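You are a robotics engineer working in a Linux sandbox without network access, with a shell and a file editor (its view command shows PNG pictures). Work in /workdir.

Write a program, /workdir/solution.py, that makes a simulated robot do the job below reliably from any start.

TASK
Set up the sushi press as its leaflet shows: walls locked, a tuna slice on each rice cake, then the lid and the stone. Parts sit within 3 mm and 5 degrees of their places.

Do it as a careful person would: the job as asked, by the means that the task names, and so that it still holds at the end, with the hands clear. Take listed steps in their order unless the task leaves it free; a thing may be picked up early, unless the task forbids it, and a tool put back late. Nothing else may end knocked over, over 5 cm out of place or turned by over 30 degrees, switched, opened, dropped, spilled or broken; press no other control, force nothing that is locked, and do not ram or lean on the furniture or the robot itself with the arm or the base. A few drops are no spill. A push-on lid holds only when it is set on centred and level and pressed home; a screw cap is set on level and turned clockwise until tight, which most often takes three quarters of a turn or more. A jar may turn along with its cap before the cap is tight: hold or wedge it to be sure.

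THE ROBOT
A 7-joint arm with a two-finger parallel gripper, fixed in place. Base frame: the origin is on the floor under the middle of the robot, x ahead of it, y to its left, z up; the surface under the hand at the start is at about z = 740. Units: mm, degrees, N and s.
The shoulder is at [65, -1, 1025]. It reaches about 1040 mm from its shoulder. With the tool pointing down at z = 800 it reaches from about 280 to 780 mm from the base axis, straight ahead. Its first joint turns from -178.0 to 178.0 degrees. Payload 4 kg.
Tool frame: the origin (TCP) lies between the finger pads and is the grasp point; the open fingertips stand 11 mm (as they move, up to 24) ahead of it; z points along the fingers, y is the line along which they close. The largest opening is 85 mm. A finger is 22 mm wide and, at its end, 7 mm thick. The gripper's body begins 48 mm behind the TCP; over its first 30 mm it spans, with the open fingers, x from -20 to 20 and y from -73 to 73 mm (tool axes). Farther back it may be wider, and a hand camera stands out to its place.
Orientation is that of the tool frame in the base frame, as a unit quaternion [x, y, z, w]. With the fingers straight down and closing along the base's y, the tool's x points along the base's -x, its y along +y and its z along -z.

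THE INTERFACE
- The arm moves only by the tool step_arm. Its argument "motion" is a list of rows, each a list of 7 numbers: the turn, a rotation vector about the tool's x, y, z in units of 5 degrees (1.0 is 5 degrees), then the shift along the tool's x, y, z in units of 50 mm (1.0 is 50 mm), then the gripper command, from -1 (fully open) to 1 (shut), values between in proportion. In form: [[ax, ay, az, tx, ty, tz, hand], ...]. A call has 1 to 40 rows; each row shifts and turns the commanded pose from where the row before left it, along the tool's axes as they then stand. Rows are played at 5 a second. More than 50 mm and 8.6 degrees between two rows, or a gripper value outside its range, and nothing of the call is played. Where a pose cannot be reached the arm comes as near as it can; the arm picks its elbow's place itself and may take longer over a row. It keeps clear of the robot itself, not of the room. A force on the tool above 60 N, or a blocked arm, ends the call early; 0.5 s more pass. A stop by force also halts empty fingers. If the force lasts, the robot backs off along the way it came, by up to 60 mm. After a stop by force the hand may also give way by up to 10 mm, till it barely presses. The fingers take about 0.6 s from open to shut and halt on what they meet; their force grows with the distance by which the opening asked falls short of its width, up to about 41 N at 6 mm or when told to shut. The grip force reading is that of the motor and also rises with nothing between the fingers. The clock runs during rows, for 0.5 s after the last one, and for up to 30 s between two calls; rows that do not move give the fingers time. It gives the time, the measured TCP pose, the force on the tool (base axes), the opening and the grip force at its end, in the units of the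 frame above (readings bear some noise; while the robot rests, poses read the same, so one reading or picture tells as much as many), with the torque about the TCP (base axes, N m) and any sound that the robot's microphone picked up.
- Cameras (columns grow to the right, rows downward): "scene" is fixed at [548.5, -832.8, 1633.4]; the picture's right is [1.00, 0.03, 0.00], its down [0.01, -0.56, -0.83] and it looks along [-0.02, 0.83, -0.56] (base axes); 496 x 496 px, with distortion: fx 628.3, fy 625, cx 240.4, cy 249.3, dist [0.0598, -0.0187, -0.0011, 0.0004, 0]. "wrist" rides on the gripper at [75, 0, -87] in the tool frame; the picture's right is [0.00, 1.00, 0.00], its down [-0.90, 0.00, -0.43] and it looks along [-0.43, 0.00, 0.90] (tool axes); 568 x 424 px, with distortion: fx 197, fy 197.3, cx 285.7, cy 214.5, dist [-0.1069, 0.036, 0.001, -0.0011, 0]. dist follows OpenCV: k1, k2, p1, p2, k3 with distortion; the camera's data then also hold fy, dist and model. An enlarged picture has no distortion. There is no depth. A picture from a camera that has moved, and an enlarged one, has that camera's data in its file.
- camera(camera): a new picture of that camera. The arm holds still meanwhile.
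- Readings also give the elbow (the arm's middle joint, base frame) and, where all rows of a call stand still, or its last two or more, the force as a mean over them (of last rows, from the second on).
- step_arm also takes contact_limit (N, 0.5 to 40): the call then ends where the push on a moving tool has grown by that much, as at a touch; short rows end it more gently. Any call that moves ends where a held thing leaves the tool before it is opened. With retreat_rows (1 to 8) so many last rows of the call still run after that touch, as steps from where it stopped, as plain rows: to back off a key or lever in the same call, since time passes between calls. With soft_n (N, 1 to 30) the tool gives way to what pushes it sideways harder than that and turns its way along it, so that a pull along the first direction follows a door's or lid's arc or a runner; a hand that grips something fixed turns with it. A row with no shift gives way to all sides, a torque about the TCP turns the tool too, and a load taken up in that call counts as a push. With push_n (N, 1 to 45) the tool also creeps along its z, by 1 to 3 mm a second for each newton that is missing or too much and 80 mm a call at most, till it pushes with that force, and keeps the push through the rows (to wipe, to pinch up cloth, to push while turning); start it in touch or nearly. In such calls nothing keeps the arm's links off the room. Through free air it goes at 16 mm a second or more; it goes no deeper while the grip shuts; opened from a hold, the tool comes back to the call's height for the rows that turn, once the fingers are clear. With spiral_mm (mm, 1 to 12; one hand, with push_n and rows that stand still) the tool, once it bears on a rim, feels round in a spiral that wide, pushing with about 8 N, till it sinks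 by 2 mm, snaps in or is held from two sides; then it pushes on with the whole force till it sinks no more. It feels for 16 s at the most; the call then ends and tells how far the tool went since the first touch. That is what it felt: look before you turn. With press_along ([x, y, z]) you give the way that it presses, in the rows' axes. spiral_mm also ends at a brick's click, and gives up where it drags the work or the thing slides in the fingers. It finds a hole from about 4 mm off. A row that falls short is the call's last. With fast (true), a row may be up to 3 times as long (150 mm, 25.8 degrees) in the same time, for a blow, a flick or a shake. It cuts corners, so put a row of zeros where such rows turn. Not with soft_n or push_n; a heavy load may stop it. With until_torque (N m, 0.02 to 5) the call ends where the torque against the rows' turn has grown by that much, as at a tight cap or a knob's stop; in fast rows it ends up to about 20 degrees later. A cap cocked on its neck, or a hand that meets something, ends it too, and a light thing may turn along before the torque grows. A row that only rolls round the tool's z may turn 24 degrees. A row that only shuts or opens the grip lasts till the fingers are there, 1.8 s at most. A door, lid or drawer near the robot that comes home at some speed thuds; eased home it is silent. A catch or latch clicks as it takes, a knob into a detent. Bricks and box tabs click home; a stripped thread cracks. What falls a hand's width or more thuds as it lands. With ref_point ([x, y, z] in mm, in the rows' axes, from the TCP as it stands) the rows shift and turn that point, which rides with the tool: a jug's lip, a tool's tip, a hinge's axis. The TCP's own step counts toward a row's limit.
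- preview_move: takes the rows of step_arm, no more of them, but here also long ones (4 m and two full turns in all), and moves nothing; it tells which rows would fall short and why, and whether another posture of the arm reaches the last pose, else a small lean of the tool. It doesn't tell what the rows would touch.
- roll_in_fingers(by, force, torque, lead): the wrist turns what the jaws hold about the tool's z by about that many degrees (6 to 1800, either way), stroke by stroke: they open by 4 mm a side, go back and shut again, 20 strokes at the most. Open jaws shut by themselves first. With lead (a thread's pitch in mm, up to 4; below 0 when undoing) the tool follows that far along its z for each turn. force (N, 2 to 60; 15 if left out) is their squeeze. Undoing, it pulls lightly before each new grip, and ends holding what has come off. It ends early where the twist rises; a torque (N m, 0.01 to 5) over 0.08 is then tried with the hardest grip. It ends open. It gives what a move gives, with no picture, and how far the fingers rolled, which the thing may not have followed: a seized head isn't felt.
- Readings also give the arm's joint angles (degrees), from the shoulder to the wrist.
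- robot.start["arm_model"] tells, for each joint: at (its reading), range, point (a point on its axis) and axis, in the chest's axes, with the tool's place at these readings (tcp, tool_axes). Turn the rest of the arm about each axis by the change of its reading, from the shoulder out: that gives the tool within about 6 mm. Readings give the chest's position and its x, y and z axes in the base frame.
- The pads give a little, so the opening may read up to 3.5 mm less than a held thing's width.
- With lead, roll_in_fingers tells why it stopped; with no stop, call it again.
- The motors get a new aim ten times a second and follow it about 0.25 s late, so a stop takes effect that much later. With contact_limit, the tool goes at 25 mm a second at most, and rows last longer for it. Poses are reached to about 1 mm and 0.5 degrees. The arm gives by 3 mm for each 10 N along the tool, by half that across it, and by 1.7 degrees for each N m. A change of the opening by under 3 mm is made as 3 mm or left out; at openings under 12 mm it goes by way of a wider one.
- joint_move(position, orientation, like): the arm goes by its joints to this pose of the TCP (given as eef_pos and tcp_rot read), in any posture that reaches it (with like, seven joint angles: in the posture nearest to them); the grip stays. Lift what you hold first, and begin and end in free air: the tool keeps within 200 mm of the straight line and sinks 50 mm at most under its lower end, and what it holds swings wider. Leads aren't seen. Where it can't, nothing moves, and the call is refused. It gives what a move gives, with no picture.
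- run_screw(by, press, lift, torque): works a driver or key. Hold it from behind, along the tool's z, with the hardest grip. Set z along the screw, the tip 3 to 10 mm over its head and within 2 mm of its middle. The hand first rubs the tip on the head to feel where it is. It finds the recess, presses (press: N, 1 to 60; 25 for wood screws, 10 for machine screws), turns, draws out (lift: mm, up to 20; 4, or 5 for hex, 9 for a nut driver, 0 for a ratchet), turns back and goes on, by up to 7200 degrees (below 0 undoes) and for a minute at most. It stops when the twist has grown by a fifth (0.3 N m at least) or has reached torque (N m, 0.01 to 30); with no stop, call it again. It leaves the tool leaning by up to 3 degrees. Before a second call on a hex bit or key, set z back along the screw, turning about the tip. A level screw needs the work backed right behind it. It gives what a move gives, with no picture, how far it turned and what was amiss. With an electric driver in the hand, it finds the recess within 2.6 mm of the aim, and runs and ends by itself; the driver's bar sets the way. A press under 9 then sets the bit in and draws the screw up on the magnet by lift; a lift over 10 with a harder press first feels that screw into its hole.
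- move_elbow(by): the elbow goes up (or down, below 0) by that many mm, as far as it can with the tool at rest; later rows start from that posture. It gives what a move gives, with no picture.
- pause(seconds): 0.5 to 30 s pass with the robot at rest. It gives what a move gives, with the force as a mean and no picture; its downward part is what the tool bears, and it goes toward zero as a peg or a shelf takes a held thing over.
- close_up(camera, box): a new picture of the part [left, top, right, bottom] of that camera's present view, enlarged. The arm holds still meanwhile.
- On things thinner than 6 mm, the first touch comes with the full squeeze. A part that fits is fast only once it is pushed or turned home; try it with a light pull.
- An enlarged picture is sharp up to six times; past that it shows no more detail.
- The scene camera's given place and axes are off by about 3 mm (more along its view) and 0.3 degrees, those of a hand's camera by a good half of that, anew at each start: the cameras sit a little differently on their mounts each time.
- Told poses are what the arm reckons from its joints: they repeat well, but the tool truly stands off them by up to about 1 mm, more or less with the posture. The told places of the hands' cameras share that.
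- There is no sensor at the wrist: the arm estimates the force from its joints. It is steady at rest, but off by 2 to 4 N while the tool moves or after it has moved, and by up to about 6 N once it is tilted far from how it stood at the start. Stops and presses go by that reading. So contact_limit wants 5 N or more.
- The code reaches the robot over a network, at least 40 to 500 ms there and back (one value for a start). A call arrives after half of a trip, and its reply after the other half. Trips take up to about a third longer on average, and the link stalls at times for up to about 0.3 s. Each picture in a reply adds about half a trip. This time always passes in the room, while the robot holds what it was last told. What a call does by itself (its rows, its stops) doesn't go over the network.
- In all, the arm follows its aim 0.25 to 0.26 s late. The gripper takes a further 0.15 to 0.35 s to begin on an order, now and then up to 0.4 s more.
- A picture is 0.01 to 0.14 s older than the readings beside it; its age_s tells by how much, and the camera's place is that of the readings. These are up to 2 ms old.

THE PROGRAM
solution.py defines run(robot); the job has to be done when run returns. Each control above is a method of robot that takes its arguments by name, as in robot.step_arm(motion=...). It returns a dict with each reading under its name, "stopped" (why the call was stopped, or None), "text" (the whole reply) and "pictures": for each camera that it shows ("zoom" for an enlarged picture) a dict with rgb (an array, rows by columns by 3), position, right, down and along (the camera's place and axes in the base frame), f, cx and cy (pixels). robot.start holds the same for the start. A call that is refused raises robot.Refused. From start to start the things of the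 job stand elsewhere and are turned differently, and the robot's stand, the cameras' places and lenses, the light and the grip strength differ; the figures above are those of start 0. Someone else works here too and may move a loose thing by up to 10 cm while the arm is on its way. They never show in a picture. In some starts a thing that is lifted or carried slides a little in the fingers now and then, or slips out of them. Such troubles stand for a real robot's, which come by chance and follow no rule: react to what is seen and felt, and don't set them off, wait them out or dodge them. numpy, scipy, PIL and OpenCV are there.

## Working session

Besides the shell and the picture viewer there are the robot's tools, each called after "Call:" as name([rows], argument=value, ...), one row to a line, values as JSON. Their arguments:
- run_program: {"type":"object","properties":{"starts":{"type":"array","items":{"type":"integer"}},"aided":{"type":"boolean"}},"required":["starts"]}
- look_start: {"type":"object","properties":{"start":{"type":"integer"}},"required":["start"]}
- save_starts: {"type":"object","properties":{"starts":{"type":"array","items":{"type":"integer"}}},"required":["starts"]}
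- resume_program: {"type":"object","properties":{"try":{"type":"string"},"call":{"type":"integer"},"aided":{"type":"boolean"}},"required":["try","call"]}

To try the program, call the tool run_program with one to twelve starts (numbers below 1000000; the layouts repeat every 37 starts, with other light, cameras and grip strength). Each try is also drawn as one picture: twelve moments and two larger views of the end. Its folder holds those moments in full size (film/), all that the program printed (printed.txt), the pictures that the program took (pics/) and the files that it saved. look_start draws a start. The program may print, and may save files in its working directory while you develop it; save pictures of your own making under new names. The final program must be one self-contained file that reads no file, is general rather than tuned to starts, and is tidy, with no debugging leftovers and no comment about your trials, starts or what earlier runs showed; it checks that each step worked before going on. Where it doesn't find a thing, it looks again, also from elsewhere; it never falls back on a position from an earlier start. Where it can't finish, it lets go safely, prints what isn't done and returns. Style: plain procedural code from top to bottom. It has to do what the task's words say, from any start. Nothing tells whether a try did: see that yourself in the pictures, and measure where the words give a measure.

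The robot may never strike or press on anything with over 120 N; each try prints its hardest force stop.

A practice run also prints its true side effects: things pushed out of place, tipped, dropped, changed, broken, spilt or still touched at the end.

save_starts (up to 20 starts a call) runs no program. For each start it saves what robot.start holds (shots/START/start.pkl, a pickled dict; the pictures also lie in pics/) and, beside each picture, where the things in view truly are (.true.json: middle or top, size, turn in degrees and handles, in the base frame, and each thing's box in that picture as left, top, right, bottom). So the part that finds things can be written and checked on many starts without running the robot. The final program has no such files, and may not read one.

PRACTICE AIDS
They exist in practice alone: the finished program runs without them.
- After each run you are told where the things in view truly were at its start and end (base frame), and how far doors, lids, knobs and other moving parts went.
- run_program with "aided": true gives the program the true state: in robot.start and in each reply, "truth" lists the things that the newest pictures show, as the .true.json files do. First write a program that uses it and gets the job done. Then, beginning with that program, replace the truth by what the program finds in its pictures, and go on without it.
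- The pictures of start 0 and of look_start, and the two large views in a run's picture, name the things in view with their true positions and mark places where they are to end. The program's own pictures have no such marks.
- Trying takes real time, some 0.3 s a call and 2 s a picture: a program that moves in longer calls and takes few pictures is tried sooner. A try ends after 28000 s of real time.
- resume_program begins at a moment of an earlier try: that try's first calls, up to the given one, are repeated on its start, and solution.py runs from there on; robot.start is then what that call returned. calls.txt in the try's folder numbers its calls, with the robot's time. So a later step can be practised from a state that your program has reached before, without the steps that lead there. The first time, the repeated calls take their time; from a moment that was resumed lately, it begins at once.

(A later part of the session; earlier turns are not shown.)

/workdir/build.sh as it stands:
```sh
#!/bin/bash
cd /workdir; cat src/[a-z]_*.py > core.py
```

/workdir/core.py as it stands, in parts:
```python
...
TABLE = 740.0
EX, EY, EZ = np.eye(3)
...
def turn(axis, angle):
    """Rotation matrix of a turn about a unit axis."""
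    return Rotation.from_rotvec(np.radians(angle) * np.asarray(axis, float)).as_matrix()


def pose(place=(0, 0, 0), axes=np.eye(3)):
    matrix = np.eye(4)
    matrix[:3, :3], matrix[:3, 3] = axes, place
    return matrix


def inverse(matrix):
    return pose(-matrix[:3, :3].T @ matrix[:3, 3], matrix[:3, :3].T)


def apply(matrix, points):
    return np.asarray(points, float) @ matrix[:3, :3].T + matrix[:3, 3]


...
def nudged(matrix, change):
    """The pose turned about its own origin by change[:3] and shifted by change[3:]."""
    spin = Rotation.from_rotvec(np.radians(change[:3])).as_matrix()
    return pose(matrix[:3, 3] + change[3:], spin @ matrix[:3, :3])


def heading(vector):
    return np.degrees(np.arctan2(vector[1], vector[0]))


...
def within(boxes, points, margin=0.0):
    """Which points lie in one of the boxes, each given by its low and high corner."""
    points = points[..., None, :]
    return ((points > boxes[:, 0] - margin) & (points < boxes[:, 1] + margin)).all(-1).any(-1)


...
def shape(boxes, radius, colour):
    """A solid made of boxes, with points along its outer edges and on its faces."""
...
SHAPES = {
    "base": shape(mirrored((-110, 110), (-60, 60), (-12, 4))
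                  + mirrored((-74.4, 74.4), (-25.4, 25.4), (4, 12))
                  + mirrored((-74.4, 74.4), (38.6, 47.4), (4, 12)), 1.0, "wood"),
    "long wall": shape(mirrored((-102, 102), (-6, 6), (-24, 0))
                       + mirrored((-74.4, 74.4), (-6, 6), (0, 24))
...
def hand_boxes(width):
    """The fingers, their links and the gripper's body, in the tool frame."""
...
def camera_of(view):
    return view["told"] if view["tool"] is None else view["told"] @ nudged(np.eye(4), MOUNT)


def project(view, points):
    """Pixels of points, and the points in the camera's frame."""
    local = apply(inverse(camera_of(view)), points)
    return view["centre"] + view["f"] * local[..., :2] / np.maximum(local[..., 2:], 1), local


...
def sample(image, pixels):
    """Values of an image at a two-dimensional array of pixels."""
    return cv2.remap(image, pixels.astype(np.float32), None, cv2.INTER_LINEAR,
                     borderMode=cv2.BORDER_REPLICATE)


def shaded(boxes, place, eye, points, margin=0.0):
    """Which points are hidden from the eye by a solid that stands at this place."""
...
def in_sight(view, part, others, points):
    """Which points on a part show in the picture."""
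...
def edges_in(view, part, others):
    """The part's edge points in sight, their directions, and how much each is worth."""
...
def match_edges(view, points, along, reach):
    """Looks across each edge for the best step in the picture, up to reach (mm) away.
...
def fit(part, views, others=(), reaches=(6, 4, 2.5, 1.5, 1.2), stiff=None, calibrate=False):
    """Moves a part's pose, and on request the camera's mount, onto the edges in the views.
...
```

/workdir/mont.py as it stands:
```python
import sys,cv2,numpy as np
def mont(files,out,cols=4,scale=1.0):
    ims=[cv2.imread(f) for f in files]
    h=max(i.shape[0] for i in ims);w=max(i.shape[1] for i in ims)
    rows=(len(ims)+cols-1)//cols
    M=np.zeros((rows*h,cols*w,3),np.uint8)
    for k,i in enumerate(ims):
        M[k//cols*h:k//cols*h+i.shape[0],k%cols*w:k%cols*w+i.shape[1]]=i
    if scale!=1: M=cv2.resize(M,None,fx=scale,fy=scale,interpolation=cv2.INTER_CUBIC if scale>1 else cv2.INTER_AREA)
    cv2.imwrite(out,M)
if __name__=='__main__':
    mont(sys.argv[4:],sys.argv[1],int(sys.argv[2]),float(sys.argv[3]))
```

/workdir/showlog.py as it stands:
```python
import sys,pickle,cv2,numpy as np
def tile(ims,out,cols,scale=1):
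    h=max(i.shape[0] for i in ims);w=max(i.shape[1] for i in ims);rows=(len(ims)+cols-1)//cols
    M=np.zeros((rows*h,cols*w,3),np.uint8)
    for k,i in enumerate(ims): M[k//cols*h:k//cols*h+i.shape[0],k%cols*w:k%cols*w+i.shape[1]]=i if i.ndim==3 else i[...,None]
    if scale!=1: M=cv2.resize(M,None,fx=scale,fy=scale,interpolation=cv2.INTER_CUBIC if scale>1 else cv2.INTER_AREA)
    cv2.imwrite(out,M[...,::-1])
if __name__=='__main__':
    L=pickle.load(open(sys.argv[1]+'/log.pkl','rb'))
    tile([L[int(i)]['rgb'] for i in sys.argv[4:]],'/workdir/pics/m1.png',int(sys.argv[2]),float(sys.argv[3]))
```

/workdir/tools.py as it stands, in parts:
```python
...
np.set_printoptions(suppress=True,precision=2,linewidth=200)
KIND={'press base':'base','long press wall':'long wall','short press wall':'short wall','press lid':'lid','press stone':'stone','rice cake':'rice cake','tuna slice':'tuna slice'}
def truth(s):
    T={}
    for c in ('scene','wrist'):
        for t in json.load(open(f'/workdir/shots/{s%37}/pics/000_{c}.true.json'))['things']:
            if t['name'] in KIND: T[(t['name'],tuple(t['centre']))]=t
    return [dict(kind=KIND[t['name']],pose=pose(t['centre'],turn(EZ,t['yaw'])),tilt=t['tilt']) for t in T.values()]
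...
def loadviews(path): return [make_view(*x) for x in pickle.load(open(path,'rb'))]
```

View /tmp/a.png

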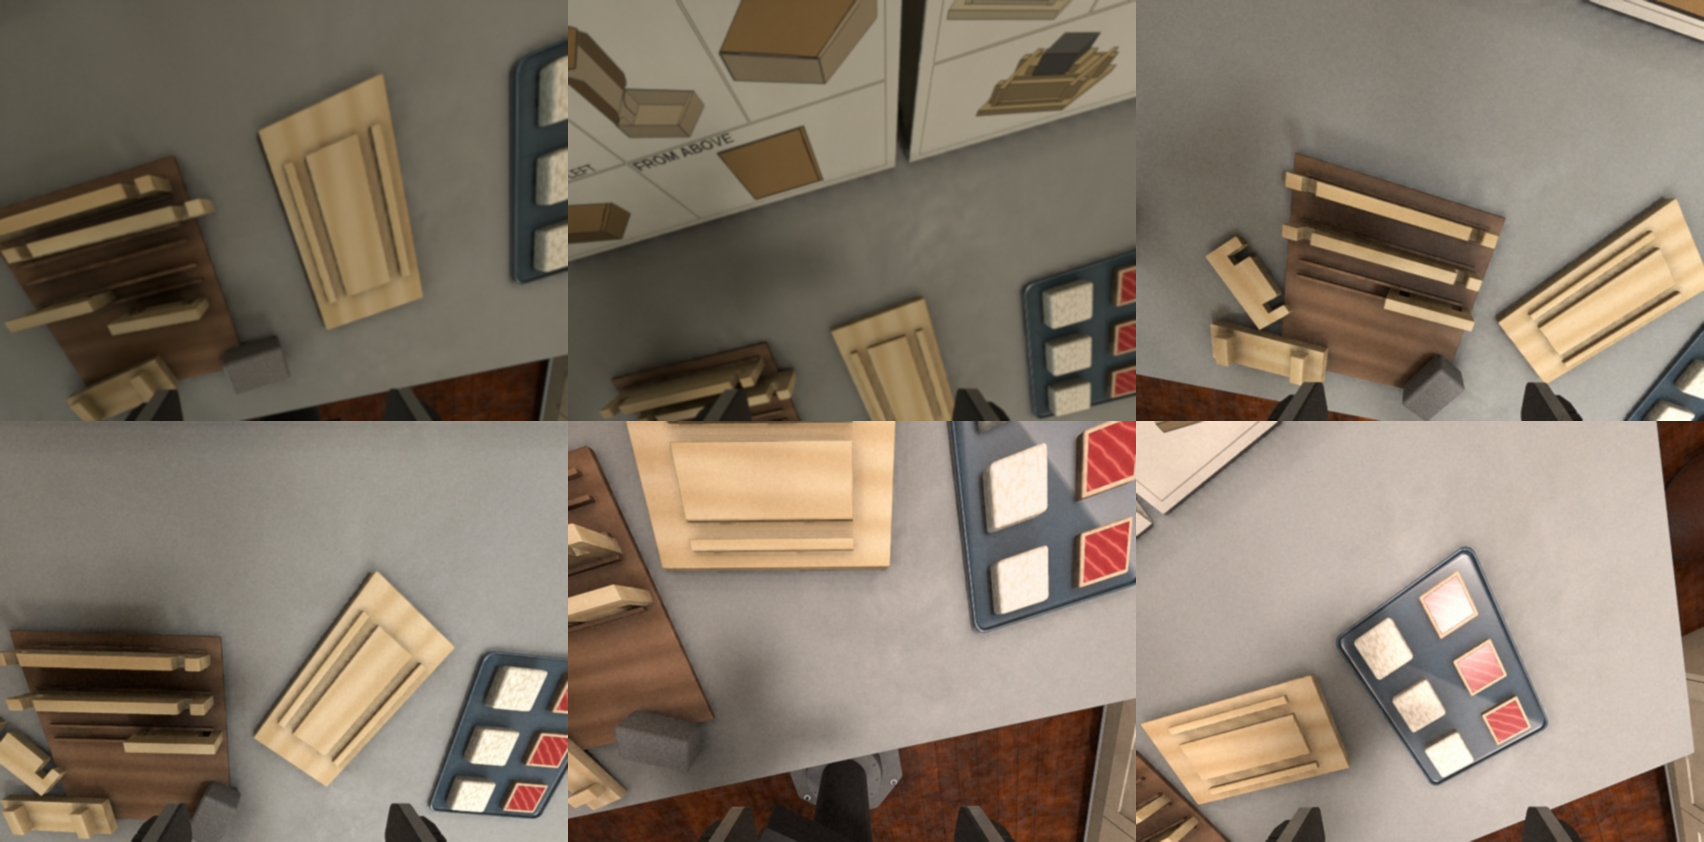

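```bash
cd /workdir && cat > src/d_find.py <<'E'

# ---------------------------------------------------------------- finding things

CELL, LAYER = 2.5, 4.0  # spacing of the grid in which the evidence is gathered
COLOURS = ("wood", "grey", "rice", "tuna", "table")
TINT = {}  # the table's colour as each camera sees it
RESTS = {"+z": np.eye(3), "-z": turn(EX, 180), "+y": turn(EX, 90), "+x": turn(EY, -90),
         "-x": turn(EY, 90)}  # a part's axes, by the side that is up
LIES = {"base": ["+z"], "long wall": ["+z", "-z", "+y"], "short wall": ["+z", "-z", "+y", "+x"],
        "lid": ["+z", "-z", "+y"], "stone": ["+z", "+x"], "rice cake": ["+z", "+x"],
        "tuna slice": ["+z"]}


def ramp(value, zero, one):
    return np.clip((value - zero) / (one - zero), 0, 1)


def log_colour(rgb):
    """Redness, yellowness and lightness, as logarithms."""
    return np.log(rgb + 4) @ np.array([[1, 0, 1 / 3], [-1, 1, 1 / 3], [0, -1, 1 / 3]], np.float32)


def learn_tint(views):
    """Takes the commonest grey in one camera's views as the colour of the table."""
    pixels = np.vstack([log_colour(view["rgb"][::4, ::4]).reshape(-1, 3) for view in views])
    greys = pixels[(np.hypot(*pixels[:, :2].T) < 0.22) & (pixels[:, 2] > np.log(50))]
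    tint = np.median(greys, 0)
    for _ in range(4):
        tint = np.median(greys[np.argsort(np.hypot(*(greys - tint)[:, :2].T))[:len(greys) // 3]], 0)
    TINT[views[0]["tool"] is None] = tint


def colours_of(view, rgb):
    """How well each pixel goes with each of the COLOURS."""
    red, yellow, light = np.moveaxis(log_colour(rgb) - TINT[view["tool"] is None], -1, 0)
    wood = ramp(yellow, 0.08, 0.14) * ramp(red - 0.75 * yellow, 0.06, 0.0) * ramp(red, -0.12, -0.05)
    plain = ramp(np.hypot(red, yellow), 0.11, 0.06)
    rice = ramp(abs(red), 0.16, 0.1) * ramp(yellow, 0.16, 0.1) * ramp(light, 0.1, 0.25)
    tuna = ramp(red - 1.5 * abs(yellow), 0.05, 0.2)
    return np.stack([wood, plain * ramp(light, 0.1, -0.1), rice, tuna,
                     plain * ramp(light, -0.9, -0.6)], -1).astype(np.float32)


def clear_of_hand(view):
    """A picture that is 1 where neither the hand nor the picture's rim is in the way."""
    rows, columns = view["rgb"].shape[:2]
    clear = np.zeros((rows, columns), np.float32)
    clear[4:-4, 4:-4] = 1
    if view["tool"] is not None:
        for low, high in hand_boxes(view["width"]):
            corners = apply(view["tool"], list(itertools.product(*zip(low - 2, high + 2))))
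            pixels, local = project(view, corners)
            if local[:, 2].min() > 10:
                cv2.fillConvexPoly(clear, cv2.convexHull(pixels.astype(np.int32)), 0)
    return clear


def gather(views, centre, radius, top):
    """Edges and colours that the views show on level planes over a square of the table."""
    size, heights = int(2 * radius / CELL), np.arange(TABLE, top + LAYER, LAYER)
    corner = np.r_[centre[:2] - radius, TABLE]
    sums = np.zeros((len(heights), size, size, 3 + len(COLOURS)), np.float32)
    for view in views:
        back = inverse(camera_of(view))
        lens = np.array([[view["f"], 0, view["centre"][0]], [0, view["f"], view["centre"][1]],
                         [0, 0, 1]]) @ back[:3]
        blur = 0.4 * CELL * view["f"] / (camera_of(view)[2, 3] - TABLE)
        smooth = cv2.GaussianBlur(view["rgb"], (0, 0), blur)
        tones = np.dstack([log_colour(smooth) * np.float32([1.5, 1.5, 1]), clear_of_hand(view)])
        colours = colours_of(view, smooth)
        for layer, z in zip(sums, heights):
            plane = lens @ [[CELL, 0, corner[0]], [0, CELL, corner[1]], [0, 0, z], [0, 0, 1]]
            flags = cv2.INTER_LINEAR | cv2.WARP_INVERSE_MAP
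            flat = cv2.warpPerspective(tones, plane, (size, size), flags=flags)
            depth = plane[2, 0] * np.arange(size) + plane[2, 1] * np.arange(size)[:, None]
            seen = (cv2.erode(flat[..., 3], None) > 0.99) & (depth + plane[2, 2] > 0)
            dx, dy = (cv2.Sobel(flat, -1, k, 1 - k)[seen][:, :3] / 4 for k in (1, 0))
            energy = (dx ** 2 + dy ** 2).sum(1) + 0.12 ** 2
            layer[seen] += np.c_[np.ones(len(dx)), (dy ** 2 - dx ** 2).sum(1) / energy,
                                 -2 * (dx * dy).sum(1) / energy,
                                 cv2.warpPerspective(colours, plane, (size, size), flags=flags)[seen]]
    count = sums[..., 0] + 0.3
    maps = {name: sums[..., 3 + k] / count for k, name in enumerate(COLOURS)}
    return dict(maps, edges=(sums[..., 1] + 1j * sums[..., 2]) / count, corner=corner)


def cells_of(grid, points):
    """Flat indices of the grid's cells at these points."""
    index = np.rint((points - grid["corner"]) / [CELL, CELL, LAYER]).astype(int)
    return np.ravel_multi_index(np.moveaxis(index, -1, 0)[::-1], grid["edges"].shape, mode="clip")


def template(kind, rest):
    """What shows from above of a part that lies this way: edge points, their ways, face points."""
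    edges, faces = SHAPES[kind]["edges"] @ rest.T, SHAPES[kind]["faces"] @ rest.T
    edges, faces = edges[edges[:, 2:, 2].max(1) > 0.5], faces[faces[:, 1, 2] > 0.5, 0]
    above = SHAPES[kind]["boxes"], pose(axes=rest), EZ * 1e4
    edges = edges[~shaded(*above, edges[:, 0] + 0.4 * (edges[:, 2] + edges[:, 3]))]
    faces = faces[~shaded(*above, faces + 0.4 * EZ)]
    edges, faces = edges[::1 + len(edges) // 140], faces[::1 + len(faces) // 50]
    return edges[:, 0], edges[:, 1, 0] + 1j * edges[:, 1, 1], faces


def likeness(grid, colour, edge_cells, ways, face_cells):
    edges = (grid["edges"].ravel().take(edge_cells, mode="clip") * np.conj(ways ** 2)).real.mean(-1)
    return edges * grid[colour].ravel().take(face_cells, mode="clip").mean(-1)


def guesses(grid, kind, rest, feet, count):
    """The best level poses for a part that lies this way, with its foot at one of these heights."""
    colour, (edges, ways, faces) = SHAPES[kind]["colour"], template(kind, rest)
    half = abs(rest) @ SHAPES[kind]["half"]
    spots = np.mgrid[:grid["edges"].shape[1]:2, :grid["edges"].shape[1]:2, :1].reshape(3, -1).T
    middle = faces[np.hypot(*faces[:, :2].T).argmin(), 2] * EZ
    found = []
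    for foot in feet:
        places = grid["corner"] + CELL * spots + EZ * (foot - TABLE + half[2])
        places = places[grid[colour].ravel()[cells_of(grid, places + middle)] > 0.3]
        if not len(places):
            continue
        origin = np.r_[grid["corner"][:2] + CELL * 60, places[0, 2]]
        starts = (cells_of(grid, places) - cells_of(grid, origin))[:, None]
        for yaw in np.arange(0, 360 if abs(rest[2, 2]) < 0.5 else 180, 300 / half[:2].max()):
            place = pose(origin, turn(EZ, yaw))
            scores = likeness(grid, colour, starts + cells_of(grid, apply(place, edges)),
                              ways * np.exp(1j * np.radians(yaw)),
                              starts + cells_of(grid, apply(place, faces)))
            found += [(scores[k], pose(places[k], turn(EZ, yaw))) for k in np.argsort(-scores)[:25]]
    best = []
    for _, place in sorted(found, key=lambda guess: -guess[0]):
        if len(best) < count and all(np.linalg.norm(place[:2, 3] - other[:2, 3]) > 18
                                     or abs(place[:3, 0] @ other[:3, 0]) < 0.9 for other in best):
            best.append(place)
    return best


def polished(grid, kind, rest, place):
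    """A guess, improved by trying poses around it, tilted ones too. Gives score and pose."""
    edges, ways, faces = template(kind, rest)
    random, width = np.random.default_rng(0), np.array([6.0, 6, 3, 4, 4, 3])
    for _ in range(7):
        changes = random.normal(0, width, (200, 6))
        axes = Rotation.from_rotvec(np.radians(changes[:, :3])).as_matrix() @ place[:3, :3]
        cells = [cells_of(grid, points @ axes.transpose(0, 2, 1) + place[:3, 3]
                          + changes[:, None, 3:]) for points in (edges, faces)]
        scores = likeness(grid, SHAPES[kind]["colour"], cells[0],
                          ways * (axes[:, 0, :1] + 1j * axes[:, 1, :1]), cells[1])
        best = np.argsort(-scores)[:16]
        place, width = nudged(place, changes[best].mean(0)), 0.4 * width + 0.6 * changes[best].std(0)
    return scores[best].mean(), place @ pose(axes=rest)


def support(part, views, others):
    """How well the views bear a part out, from 0 to 1: by its outline and by its colour."""
    model = SHAPES[part["kind"]]
    hits, tries, colour = np.zeros(3), np.zeros(3), []
    for view in views:
        points, along, weight, index = edges_in(view, part, others)
        if len(points) < 4:
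            continue
        gap, strength, _, local = match_edges(view, points, along, 3)
        slack = 0.8 + 0.7 * local[:, 2] / view["f"]
        ways = model["edges"][index, 1]
        hits += (weight * ramp(strength, 0.01, 0.04) * ramp(abs(gap), 1.6 * slack, slack)) @ ways
        tries += weight @ ways
        normals = model["faces"][:, 1] @ part["pose"][:3, :3].T
        points = apply(part["pose"], model["faces"][:, 0]) + 0.4 * normals
        points = points[(normals[:, 2] > 0.5) & in_sight(view, part, others, points)]
        if len(points):
            rgb = sample(view["rgb"], project(view, points)[0][None])[0]
            colour += list(colours_of(view, rgb)[:, COLOURS.index(model["colour"])])
    share = np.sqrt(tries)
    outline = share @ (hits / (tries + 1)) / max(share.sum(), 1)
    return outline * ramp(np.sum(colour) / (len(colour) + 1), 0.1, 0.7)


def overlap(part, other):
    """Whether two parts would take up the same room."""
    for a, b in ((part, other), (other, part)):
        points = apply(inverse(b["pose"]) @ a["pose"], SHAPES[a["kind"]]["faces"][:, 0]
                       - 4 * SHAPES[a["kind"]]["faces"][:, 1])
        if within(SHAPES[b["kind"]]["boxes"], points).mean() > 0.04:
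            return True
    return False


def search(views, grid, wanted, known, feet):
    """The parts of the wanted kinds (one entry for each) that the views show beside the known."""
    found = []
    for kind in sorted(set(wanted)):
        count = wanted.count(kind)
        poses = [polished(grid, kind, RESTS[side], place) for side in LIES[kind]
                 for place in guesses(grid, kind, RESTS[side], feet, 6 + 3 * count)]
        tried = []
        for score, place in sorted(poses, key=lambda guess: -guess[0]):
            part = {"kind": kind, "pose": place}
            if len(tried) >= 6 + 4 * count or any(overlap(part, other) for other in known) or any(
                    np.abs(abs(inverse(place) @ other) - np.eye(4))[:3, 3].max() < 5
                    and place[2, :3] @ other[2, :3] > 0.99 for other in tried):
                continue
            tried.append(place)
            fit(part, views, known, (5, 3, 2, 1.5))
            found.append(dict(part, support=support(part, views, known), score=score))
    chosen, wanted = [], list(wanted)
    for part in sorted(found, key=lambda part: -part["support"]):
        if (part["support"] > 0.3 and part["kind"] in wanted
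                and not any(overlap(part, other) for other in known + chosen)):
            chosen.append(part)
            wanted.remove(part["kind"])
    search.found = found
    return chosen
E
./build.sh; cat > t5.py <<'E'
from tools import *
import time
S=[int(a) for a in sys.argv[1:]] or [0,2,3,7,8,9,11,19,22,23,31,34]
ALL=['base']+['long wall','short wall']*2+['lid','stone']+['rice cake','tuna slice']*3
def err(p,t):
    R=p['pose'][:3,:3];sym=90 if p['kind'] in('rice cake','tuna slice') else 180
    return np.linalg.norm(p['pose'][:3,3]-t['pose'][:3,3]),(heading(R[:,0])-heading(t['pose'][:3,0])+sym/2)%sym-sym/2,np.degrees(np.arccos(R[2,2]))-t['tilt']
for s in S:
    V=loadviews(f'runs/008_start{s}/views.pkl')[2:];T=truth(s)
    learn_tint(V);t0=time.process_time()
    b=[t for t in T if t['kind']=='base'][0]
    G=gather(V,b['pose'][:3,3],520,812);t1=time.process_time()
    P=search(V,G,ALL,[],(741,747));t2=time.process_time()
    print('== start',s,'times %.1f %.1f'%(t1-t0,t2-t1),'found',len(P),'truth',len(T))
    for kind in sorted(set(ALL)):
        out=''
        for p in P:
            if p['kind']!=kind: continue
            ts=[t for t in T if t['kind']==kind]
            e=min((err(p,t) for t in ts),default=(99,0,0))
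            out+=' [s%.2f/%.2f d%.1f y%.1f t%.1f%s]'%(p['support'],p['score'],*e,' BAD' if e[0]>5 or abs(e[1])>4 or abs(e[2])>6 else '')
        wrong=[p for p in search.found if p['kind']==kind and all(err(p,t)[0]>6 or abs(err(p,t)[2])>30 for t in T if t['kind']==kind)]
        w=max(wrong,key=lambda p:p['support'],default=None)
        print('  %-10s'%kind,out,' | wrong: %.2f/%.2f'%(w['support'],w['score']) if w else '')
E
python t5.py 0 9
```

```text
== start 0 times 4.1 11.9 found 13 truth 13
  base        [s0.90/0.73 d2.5 y-0.1 t0.4]  | wrong: 0.59/0.43
  lid         [s0.91/0.65 d2.9 y-0.0 t0.3]  | wrong: 0.87/0.71
  long wall   [s0.93/0.58 d3.8 y-0.1 t0.1] [s0.91/0.69 d3.6 y0.3 t2.2]  | wrong: 0.83/0.57
  rice cake   [s0.96/0.85 d2.7 y0.6 t1.2] [s0.96/0.82 d3.1 y0.3 t0.2] [s0.91/0.82 d2.6 y0.4 t0.9]  | wrong: 0.30/0.22
  short wall  [s0.94/0.69 d2.6 y0.1 t0.2] [s0.83/0.78 d3.1 y0.3 t-0.4]  | wrong: 0.73/0.46
  stone       [s0.85/0.52 d2.8 y-0.4 t2.6]  | wrong: 0.52/0.19
  tuna slice  [s0.85/0.61 d2.6 y0.2 t0.5] [s0.82/0.76 d2.2 y-0.1 t2.0] [s0.80/0.80 d2.9 y0.3 t1.2] 
== start 9 times 3.6 9.1 found 13 truth 13
  base        [s0.91/0.74 d5.0 y-0.0 t0.1 BAD]  | wrong: 0.40/0.23
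  lid         [s0.93/0.66 d4.8 y0.3 t-0.4]  | wrong: 0.91/0.62
  long wall   [s0.92/0.71 d4.8 y-0.1 t0.5] [s0.90/0.70 d3.9 y-0.1 t178.7 BAD]  | wrong: 0.90/0.70
  rice cake   [s0.96/0.80 d4.9 y-0.5 t1.1] [s0.94/0.88 d4.5 y0.3 t0.8] [s0.91/0.84 d4.6 y-0.2 t2.5]  | wrong: 0.57/0.23
  short wall  [s0.96/0.73 d4.6 y0.2 t-0.1] [s0.96/0.84 d4.7 y-0.0 t0.5]  | wrong: 0.79/0.72
  stone       [s0.91/0.58 d4.1 y-0.1 t0.8]  | wrong: 0.49/0.30
  tuna slice  [s0.92/0.79 d4.7 y0.4 t1.8] [s0.90/0.53 d6.0 y-0.2 t4.9 BAD] [s0.89/0.52 d5.8 y1.3 t5.1 BAD] 
```

```bash
cd /workdir && sed -i "s/e\[0\]>5 or/e[0]>7 or/; s/err(p,t)\[0\]>6 or/err(p,t)[0]>8 or/" t5.py && export OMP_NUM_THREADS=1 OPENBLAS_NUM_THREADS=1 && (python t5.py 2 3 7 8 11 > /tmp/o1 & python t5.py 19 22 23 31 34 > /tmp/o2; wait; cat /tmp/o1 /tmp/o2)
```

```text
== start 2 times 3.9 8.9 found 13 truth 13
  base        [s0.88/0.70 d3.6 y-0.3 t0.5]  | wrong: 0.51/0.45
  lid         [s0.82/0.50 d2.6 y-0.3 t-5.9]  | wrong: 0.79/0.51
  long wall   [s0.91/0.68 d2.4 y0.1 t0.5] [s0.89/0.69 d1.3 y0.1 t4.5]  | wrong: 0.83/0.69
  rice cake   [s0.91/0.78 d4.0 y-0.6 t1.3] [s0.89/0.79 d4.0 y-0.6 t1.7] [s0.87/0.81 d3.9 y-0.9 t2.1]  | wrong: 0.52/0.26
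  short wall  [s0.96/0.68 d3.2 y0.2 t0.3] [s0.94/0.71 d4.1 y0.6 t0.4]  | wrong: 0.81/0.70
  stone       [s0.88/0.58 d3.1 y1.0 t1.1]  | wrong: 0.37/0.27
  tuna slice  [s0.92/0.67 d4.5 y-0.5 t2.4] [s0.86/0.71 d3.9 y-1.3 t3.5] [s0.86/0.73 d3.5 y0.5 t8.1 BAD] 
== start 3 times 4.1 11.3 found 13 truth 13
  base        [s0.90/0.71 d3.4 y0.3 t0.1]  | wrong: 0.23/0.15
  lid         [s0.88/0.63 d4.2 y-0.4 t0.2]  | wrong: 0.87/0.58
  long wall   [s0.95/0.72 d3.3 y0.1 t0.1] [s0.91/0.75 d4.0 y0.2 t1.8]  | wrong: 0.90/0.69
  rice cake   [s0.87/0.85 d3.4 y0.6 t1.7] [s0.87/0.76 d2.7 y0.7 t3.3] [s0.83/0.88 d3.3 y0.6 t2.3]  | wrong: 0.52/0.15
  short wall  [s0.96/0.67 d3.4 y0.5 t0.2] [s0.94/0.83 d4.4 y0.0 t0.6]  | wrong: 0.79/0.57
  stone       [s0.92/0.55 d3.2 y0.8 t-1.2]  | wrong: 0.51/0.36
  tuna slice  [s0.89/0.73 d2.1 y0.5 t1.7] [s0.87/0.78 d2.8 y0.8 t1.1] [s0.81/0.36 d2.3 y3.1 t5.0] 
== start 7 times 3.6 11.2 found 13 truth 13
  base        [s0.84/0.68 d2.2 y0.2 t0.1]  | wrong: 0.39/0.24
  lid         [s0.75/0.63 d2.5 y-0.6 t1.5]  | wrong: 0.75/0.67
  long wall   [s0.88/0.73 d2.4 y-0.6 t2.1] [s0.85/0.69 d2.5 y-0.6 t6.1 BAD]  | wrong: 0.75/0.70
  rice cake   [s0.88/0.76 d2.3 y0.2 t0.8] [s0.87/0.73 d1.7 y-0.1 t0.6] [s0.81/0.80 d2.3 y0.2 t2.5]  | wrong: 0.48/0.19
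  short wall  [s0.85/0.61 d4.0 y0.6 t-1.8] [s0.77/0.78 d3.4 y0.3 t1.3]  | wrong: 0.70/0.56
  stone       [s0.77/0.49 d3.2 y0.4 t0.1]  | wrong: 0.50/0.27
  tuna slice  [s0.85/0.77 d3.7 y0.0 t2.1] [s0.82/0.77 d3.1 y0.3 t0.9] [s0.75/0.76 d2.7 y-0.1 t4.1] 
== start 8 times 3.6 10.2 found 13 truth 13
  base        [s0.93/0.71 d2.6 y-0.0 t0.0]  | wrong: 0.62/0.54
  lid         [s0.94/0.56 d1.6 y0.3 t-0.1]  | wrong: 0.85/0.59
  long wall   [s0.85/0.75 d3.7 y0.4 t3.9] [s0.84/0.70 d5.4 y0.2 t0.4]  | wrong: 0.83/0.69
  rice cake   [s0.92/0.70 d2.5 y-0.4 t1.1] [s0.92/0.76 d2.0 y0.7 t2.6] [s0.91/0.87 d2.3 y0.6 t2.2]  | wrong: 0.41/0.19
  short wall  [s0.96/0.73 d2.8 y0.7 t-0.8] [s0.94/0.83 d1.6 y0.5 t0.5]  | wrong: 0.69/0.55
  stone       [s0.93/0.71 d2.2 y0.2 t0.9]  | wrong: 0.47/0.34
  tuna slice  [s0.87/0.81 d2.5 y-0.3 t0.4] [s0.84/0.84 d2.4 y-0.2 t1.0] [s0.82/0.79 d1.8 y-0.2 t1.7] 
== start 11 times 3.6 9.0 found 13 truth 13
  base        [s0.94/0.68 d4.9 y0.0 t0.6]  | wrong: 0.57/0.46
  lid         [s0.95/0.67 d3.8 y-0.6 t0.8]  | wrong: 0.86/0.63
  long wall   [s0.96/0.65 d4.5 y-0.4 t0.2] [s0.95/0.67 d5.0 y-0.6 t1.0]  | wrong: 0.87/0.67
  rice cake   [s0.94/0.37 d5.0 y1.5 t1.4] [s0.89/0.38 d4.9 y0.9 t3.1] [s0.86/0.82 d5.2 y0.5 t3.0]  | wrong: 0.44/0.14
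  short wall  [s0.99/0.76 d4.1 y-0.2 t0.6] [s0.95/0.84 d4.1 y-0.2 t0.5]  | wrong: 0.78/0.63
  stone       [s0.94/0.68 d4.2 y-0.9 t0.6]  | wrong: 0.55/0.22
  tuna slice  [s0.90/0.72 d6.2 y1.1 t5.2] [s0.90/0.73 d4.2 y0.3 t5.4] [s0.78/0.49 d4.0 y-0.1 t6.1 BAD]  | wrong: 0.82/0.48
== start 19 times 3.9 11.3 found 13 truth 13
  base        [s0.89/0.69 d2.9 y0.4 t0.4]  | wrong: 0.55/0.45
  lid         [s0.96/0.49 d1.8 y0.5 t0.5]  | wrong: 0.68/0.63
  long wall   [s0.93/0.73 d2.2 y-0.0 t1.1] [s0.88/0.70 d2.7 y0.0 t3.9]  | wrong: 0.87/0.69
  rice cake   [s0.91/0.75 d3.3 y0.4 t0.7] [s0.90/0.81 d2.4 y-0.0 t2.5] [s0.84/0.84 d2.4 y0.4 t1.3]  | wrong: 0.56/0.27
  short wall  [s0.94/0.80 d1.9 y-0.7 t0.4] [s0.93/0.81 d2.4 y-0.2 t0.8]  | wrong: 0.76/0.54
  stone       [s0.92/0.63 d3.1 y-0.2 t0.7]  | wrong: 0.47/0.28
  tuna slice  [s0.91/0.49 d2.4 y-0.2 t3.7] [s0.86/0.71 d2.3 y0.2 t1.8] [s0.85/0.66 d2.0 y-0.1 t1.2] 
== start 22 times 3.8 10.0 found 13 truth 13
  base        [s0.92/0.70 d2.7 y0.6 t0.2]  | wrong: 0.63/0.50
  lid         [s0.91/0.58 d1.3 y0.1 t-0.5]  | wrong: 0.85/0.59
  long wall   [s0.97/0.72 d1.8 y0.1 t0.4] [s0.90/0.73 d1.6 y-0.5 t0.1]  | wrong: 0.90/0.66
  rice cake   [s0.97/0.81 d1.8 y0.1 t2.0] [s0.93/0.77 d1.9 y-0.2 t2.8] [s0.92/0.81 d1.6 y-0.3 t2.3]  | wrong: 0.49/0.20
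  short wall  [s0.95/0.77 d2.0 y-0.4 t0.3] [s0.95/0.83 d2.0 y0.2 t0.2]  | wrong: 0.77/0.53
  stone       [s0.92/0.51 d2.1 y-0.6 t-1.0]  | wrong: 0.55/0.24
  tuna slice  [s0.93/0.80 d3.4 y0.7 t4.4] [s0.91/0.74 d1.6 y0.2 t1.2] [s0.81/0.50 d1.5 y0.1 t0.7] 
== start 23 times 3.6 9.3 found 13 truth 13
  base        [s0.95/0.73 d3.4 y0.1 t0.3]  | wrong: 0.37/0.15
  lid         [s0.95/0.64 d3.4 y-0.1 t0.2]  | wrong: 0.87/0.64
  long wall   [s0.95/0.71 d3.3 y0.4 t2.0] [s0.95/0.74 d4.0 y0.2 t-3.4]  | wrong: 0.86/0.70
  rice cake   [s0.95/0.86 d3.6 y0.2 t1.9] [s0.95/0.82 d4.3 y0.0 t1.7] [s0.90/0.82 d3.7 y0.0 t1.5]  | wrong: 0.59/0.27
  short wall  [s0.95/0.81 d3.2 y0.4 t0.2] [s0.91/0.74 d3.4 y0.4 t0.3]  | wrong: 0.78/0.54
  stone       [s0.90/0.66 d3.6 y0.3 t2.2]  | wrong: 0.51/0.20
  tuna slice  [s0.95/0.76 d3.9 y1.0 t2.0] [s0.88/0.77 d4.0 y0.5 t0.6] [s0.86/0.73 d3.9 y0.9 t2.1] 
== start 31 times 3.7 10.6 found 13 truth 13
  base        [s0.83/0.73 d2.1 y-0.2 t0.4]  | wrong: 0.37/0.21
  lid         [s0.79/0.55 d3.0 y0.1 t2.0]  | wrong: 0.78/0.69
  long wall   [s0.86/0.76 d2.8 y-0.1 t2.2] [s0.86/0.72 d2.5 y-0.1 t1.9]  | wrong: 0.80/0.68
  rice cake   [s0.88/0.82 d1.9 y-0.5 t0.8] [s0.87/0.86 d2.3 y0.0 t0.4] [s0.85/0.76 d2.1 y-0.0 t0.3]  | wrong: 0.44/0.28
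  short wall  [s0.86/0.78 d2.7 y0.3 t0.8] [s0.82/0.78 d3.0 y0.1 t0.5]  | wrong: 0.67/0.57
  stone       [s0.86/0.46 d2.1 y0.6 t-0.8]  | wrong: 0.41/0.28
  tuna slice  [s0.83/0.73 d3.8 y0.1 t8.3 BAD] [s0.83/0.79 d3.0 y0.3 t3.0] [s0.77/0.76 d3.6 y0.2 t6.5 BAD] 
== start 34 times 3.5 8.6 found 13 truth 13
  base        [s0.87/0.71 d2.9 y0.5 t0.1]  | wrong: 0.60/0.47
  lid         [s0.91/0.65 d2.2 y-0.2 t0.8]  | wrong: 0.71/0.61
  long wall   [s0.89/0.71 d3.2 y0.1 t-0.2] [s0.85/0.75 d4.2 y0.3 t4.1]  | wrong: 0.82/0.68
  rice cake   [s0.90/0.65 d3.6 y1.2 t3.4] [s0.87/0.78 d3.1 y1.4 t2.0] [s0.83/0.85 d2.6 y0.4 t0.7]  | wrong: 0.53/0.25
  short wall  [s0.93/0.82 d3.8 y0.3 t0.4] [s0.92/0.81 d3.0 y0.2 t0.4]  | wrong: 0.73/0.52
  stone       [s0.85/0.56 d2.6 y-0.9 t1.3]  | wrong: 0.50/0.22
  tuna slice  [s0.94/0.73 d2.8 y0.3 t1.1] [s0.93/0.78 d3.1 y0.2 t0.8] [s0.86/0.68 d3.6 y1.6 t9.4 BAD] 
```

```bash
cd /workdir
ls runs/003_start0/pics runs/004_start0/pics runs/005_start0/pics | head -60; python - <<'E'
import json,numpy as np
print(set(t['name'] for s in range(37) for t in json.load(open(f'/workdir/shots/{s}/pics/000_scene.true.json'))['things']))
for t in json.load(open('/workdir/shots/0/pics/000_scene.true.json'))['things']:
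    if not any(k in t['name'] for k in('press','rice','tuna')): print(t)
E
```

```text
runs/003_start0/pics:
000_scene.json
000_scene.png
000_wrist.json
000_wrist.png
001_zoom.json
001_zoom.png
002_zoom.json
002_zoom.png
003_zoom.json
003_zoom.png
004_zoom.json
004_zoom.png
005_zoom.json
005_zoom.png
006_zoom.json
006_zoom.png
007_zoom.json
007_zoom.png
008_zoom.json
008_zoom.png
009_zoom.json
009_zoom.png
010_zoom.json
010_zoom.png
011_zoom.json
011_zoom.png

runs/004_start0/pics:
000_scene.json
000_scene.png
000_wrist.json
000_wrist.png
003_wrist.json
003_wrist.png

runs/005_start0/pics:
000_scene.json
000_scene.png
000_wrist.json
000_wrist.png
003_wrist.json
003_wrist.png
004_zoom.json
004_zoom.png
008_wrist.json
008_wrist.png
009_zoom.json
009_zoom.png
013_wrist.json
013_wrist.png
014_zoom.json
014_zoom.png
017_wrist.json
017_wrist.png
018_zoom.json
018_zoom.png
022_wrist.json
022_wrist.png
023_zoom.json
{'draining board', 'rice cake', 'sushi plate', 'grinder head', 'short press wall', 'long press wall', 'press lid', 'box leaflet', 'press stone', 'tuna slice', 'press base', 'grinder nut', 'grinder barrel'}
{'name': 'draining board', 'centre': [231.0, 503.0, 747.0], 'size': [230.0, 250.0, 15.0], 'yaw': -46.0, 'tilt': 0, 'foot_top_z': [740.0, 755.0], 'box': [61, 212, 194, 280]}
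{'name': 'grinder nut', 'centre': [13.0, 734.0, 893.0], 'size': [23.0, 23.0, 15.0], 'yaw': -45.0, 'tilt': 0, 'foot_top_z': [886.0, 901.0]}
{'name': 'grinder head', 'centre': [13.0, 734.0, 865.0], 'size': [56.0, 56.0, 41.0], 'yaw': -45.0, 'tilt': 0, 'foot_top_z': [845.0, 886.0], 'box': [48, 151, 69, 170]}
```

```bash
cd /workdir && python mont.py /tmp/a.png 4 0.8 runs/003_start0/pics/0{01,02,03,04,05,06,07,08,09,10,11}_zoom.png; python - <<'E'
import json,numpy as np
for s in range(37):
    for c in ('scene','wrist'):
        for t in json.load(open(f'/workdir/shots/{s}/pics/000_{c}.true.json'))['things']:
            if t['name'] in('box leaflet','sushi plate') and c=='scene': print(s,t)
E
```

```text
2 {'name': 'sushi plate', 'centre': [744.0, 80.0, 744.0], 'size': [170.0, 220.0, 8.0], 'yaw': -42.0, 'tilt': 0, 'foot_top_z': [740.0, 748.0], 'box': [172, 318, 293, 421]}
3 {'name': 'sushi plate', 'centre': [483.0, -477.0, 744.0], 'size': [170.0, 220.0, 8.0], 'yaw': -80.0, 'tilt': 0, 'foot_top_z': [740.0, 748.0], 'box': [230, 284, 339, 393]}
3 {'name': 'box leaflet', 'centre': [842.0, -60.0, 873.0], 'size': [420.0, 193.0, 265.0], 'yaw': -90.0, 'tilt': 0, 'foot_top_z': [740.0, 1005.0], 'box': [199, 33, 336, 217]}
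7 {'name': 'box leaflet', 'centre': [842.0, 40.0, 873.0], 'size': [420.0, 193.0, 265.0], 'yaw': -90.0, 'tilt': 0, 'foot_top_z': [740.0, 1005.0], 'box': [204, 5, 363, 202]}
9 {'name': 'sushi plate', 'centre': [658.0, 167.0, 744.0], 'size': [170.0, 220.0, 8.0], 'yaw': -51.0, 'tilt': 0, 'foot_top_z': [740.0, 748.0], 'box': [224, 188, 333, 249]}
11 {'name': 'sushi plate', 'centre': [739.0, 44.0, 744.0], 'size': [170.0, 220.0, 8.0], 'yaw': -36.0, 'tilt': 0, 'foot_top_z': [740.0, 748.0], 'box': [178, 322, 301, 423]}
12 {'name': 'sushi plate', 'centre': [614.0, 133.0, 744.0], 'size': [170.0, 220.0, 8.0], 'yaw': -59.0, 'tilt': 0, 'foot_top_z': [740.0, 748.0], 'box': [200, 287, 325, 374]}
17 {'name': 'sushi plate', 'centre': [645.0, 217.0, 744.0], 'size': [170.0, 220.0, 8.0], 'yaw': -39.0, 'tilt': 0, 'foot_top_z': [740.0, 748.0], 'box': [176, 309, 301, 412]}
21 {'name': 'box leaflet', 'centre': [842.0, 90.0, 873.0], 'size': [420.0, 193.0, 265.0], 'yaw': -90.0, 'tilt': 0, 'foot_top_z': [740.0, 1005.0], 'box': [200, 18, 360, 226]}
24 {'name': 'sushi plate', 'centre': [465.0, -348.0, 744.0], 'size': [170.0, 220.0, 8.0], 'yaw': -57.0, 'tilt': 0, 'foot_top_z': [740.0, 748.0], 'box': [249, 211, 327, 252]}
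25 {'name': 'sushi plate', 'centre': [757.0, 74.0, 744.0], 'size': [170.0, 220.0, 8.0], 'yaw': -34.0, 'tilt': 0, 'foot_top_z': [740.0, 748.0], 'box': [239, 266, 342, 358]}
28 {'name': 'sushi plate', 'centre': [732.0, 193.0, 744.0], 'size': [170.0, 220.0, 8.0], 'yaw': -50.0, 'tilt': 0, 'foot_top_z': [740.0, 748.0], 'box': [226, 167, 333, 241]}
30 {'name': 'sushi plate', 'centre': [444.0, -450.0, 744.0], 'size': [170.0, 220.0, 8.0], 'yaw': -98.0, 'tilt': 0, 'foot_top_z': [740.0, 748.0], 'box': [271, 169, 396, 240]}
36 {'name': 'sushi plate', 'centre': [628.0, 116.0, 744.0], 'size': [170.0, 220.0, 8.0], 'yaw': -50.0, 'tilt': 0, 'foot_top_z': [740.0, 748.0], 'box': [183, 171, 303, 230]}
```

View /tmp/a.png

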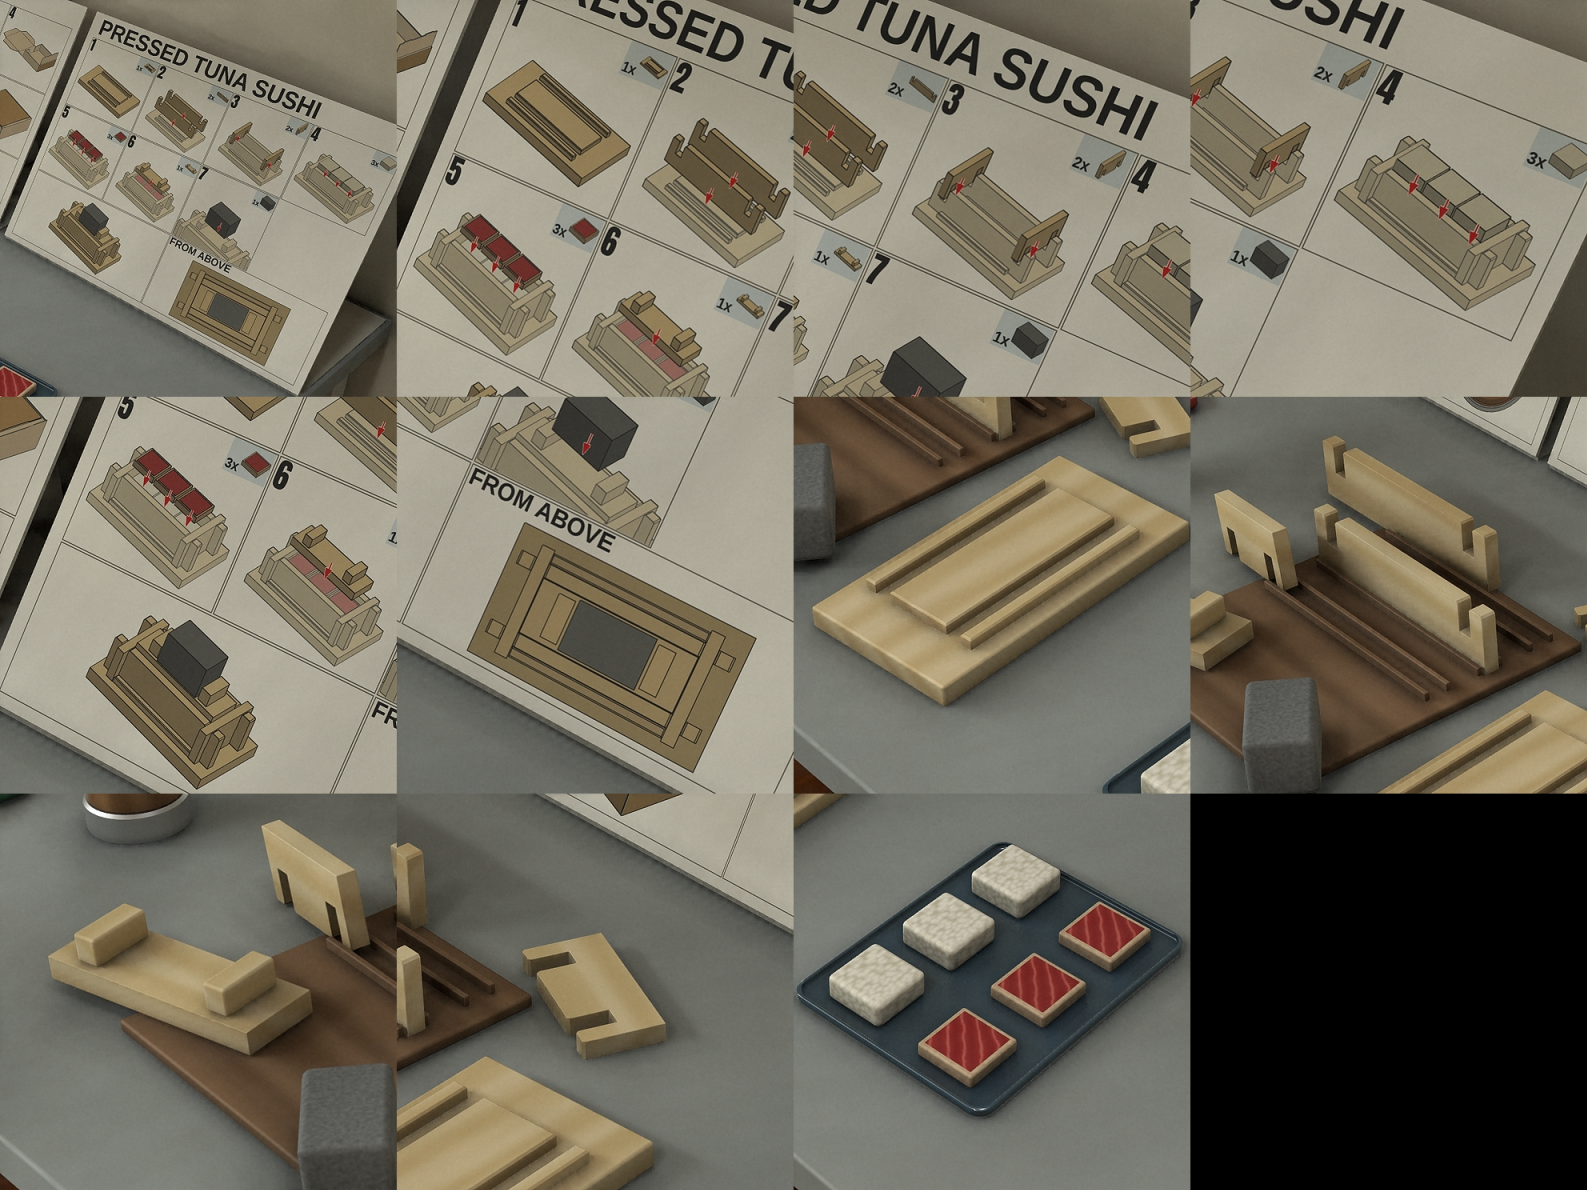

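```bash
cd /workdir && python - <<'E'
import cv2,numpy as np
a=cv2.imread('runs/003_start0/pics/004_zoom.png')[150:330,200:420]
b=cv2.imread('runs/003_start0/pics/005_zoom.png')[40:220,110:330]
cv2.imwrite('/tmp/a.png',np.hstack([cv2.resize(x,None,fx=4,fy=4,interpolation=cv2.INTER_CUBIC) for x in (a,b)]))
E
```

```text
(no output)
```

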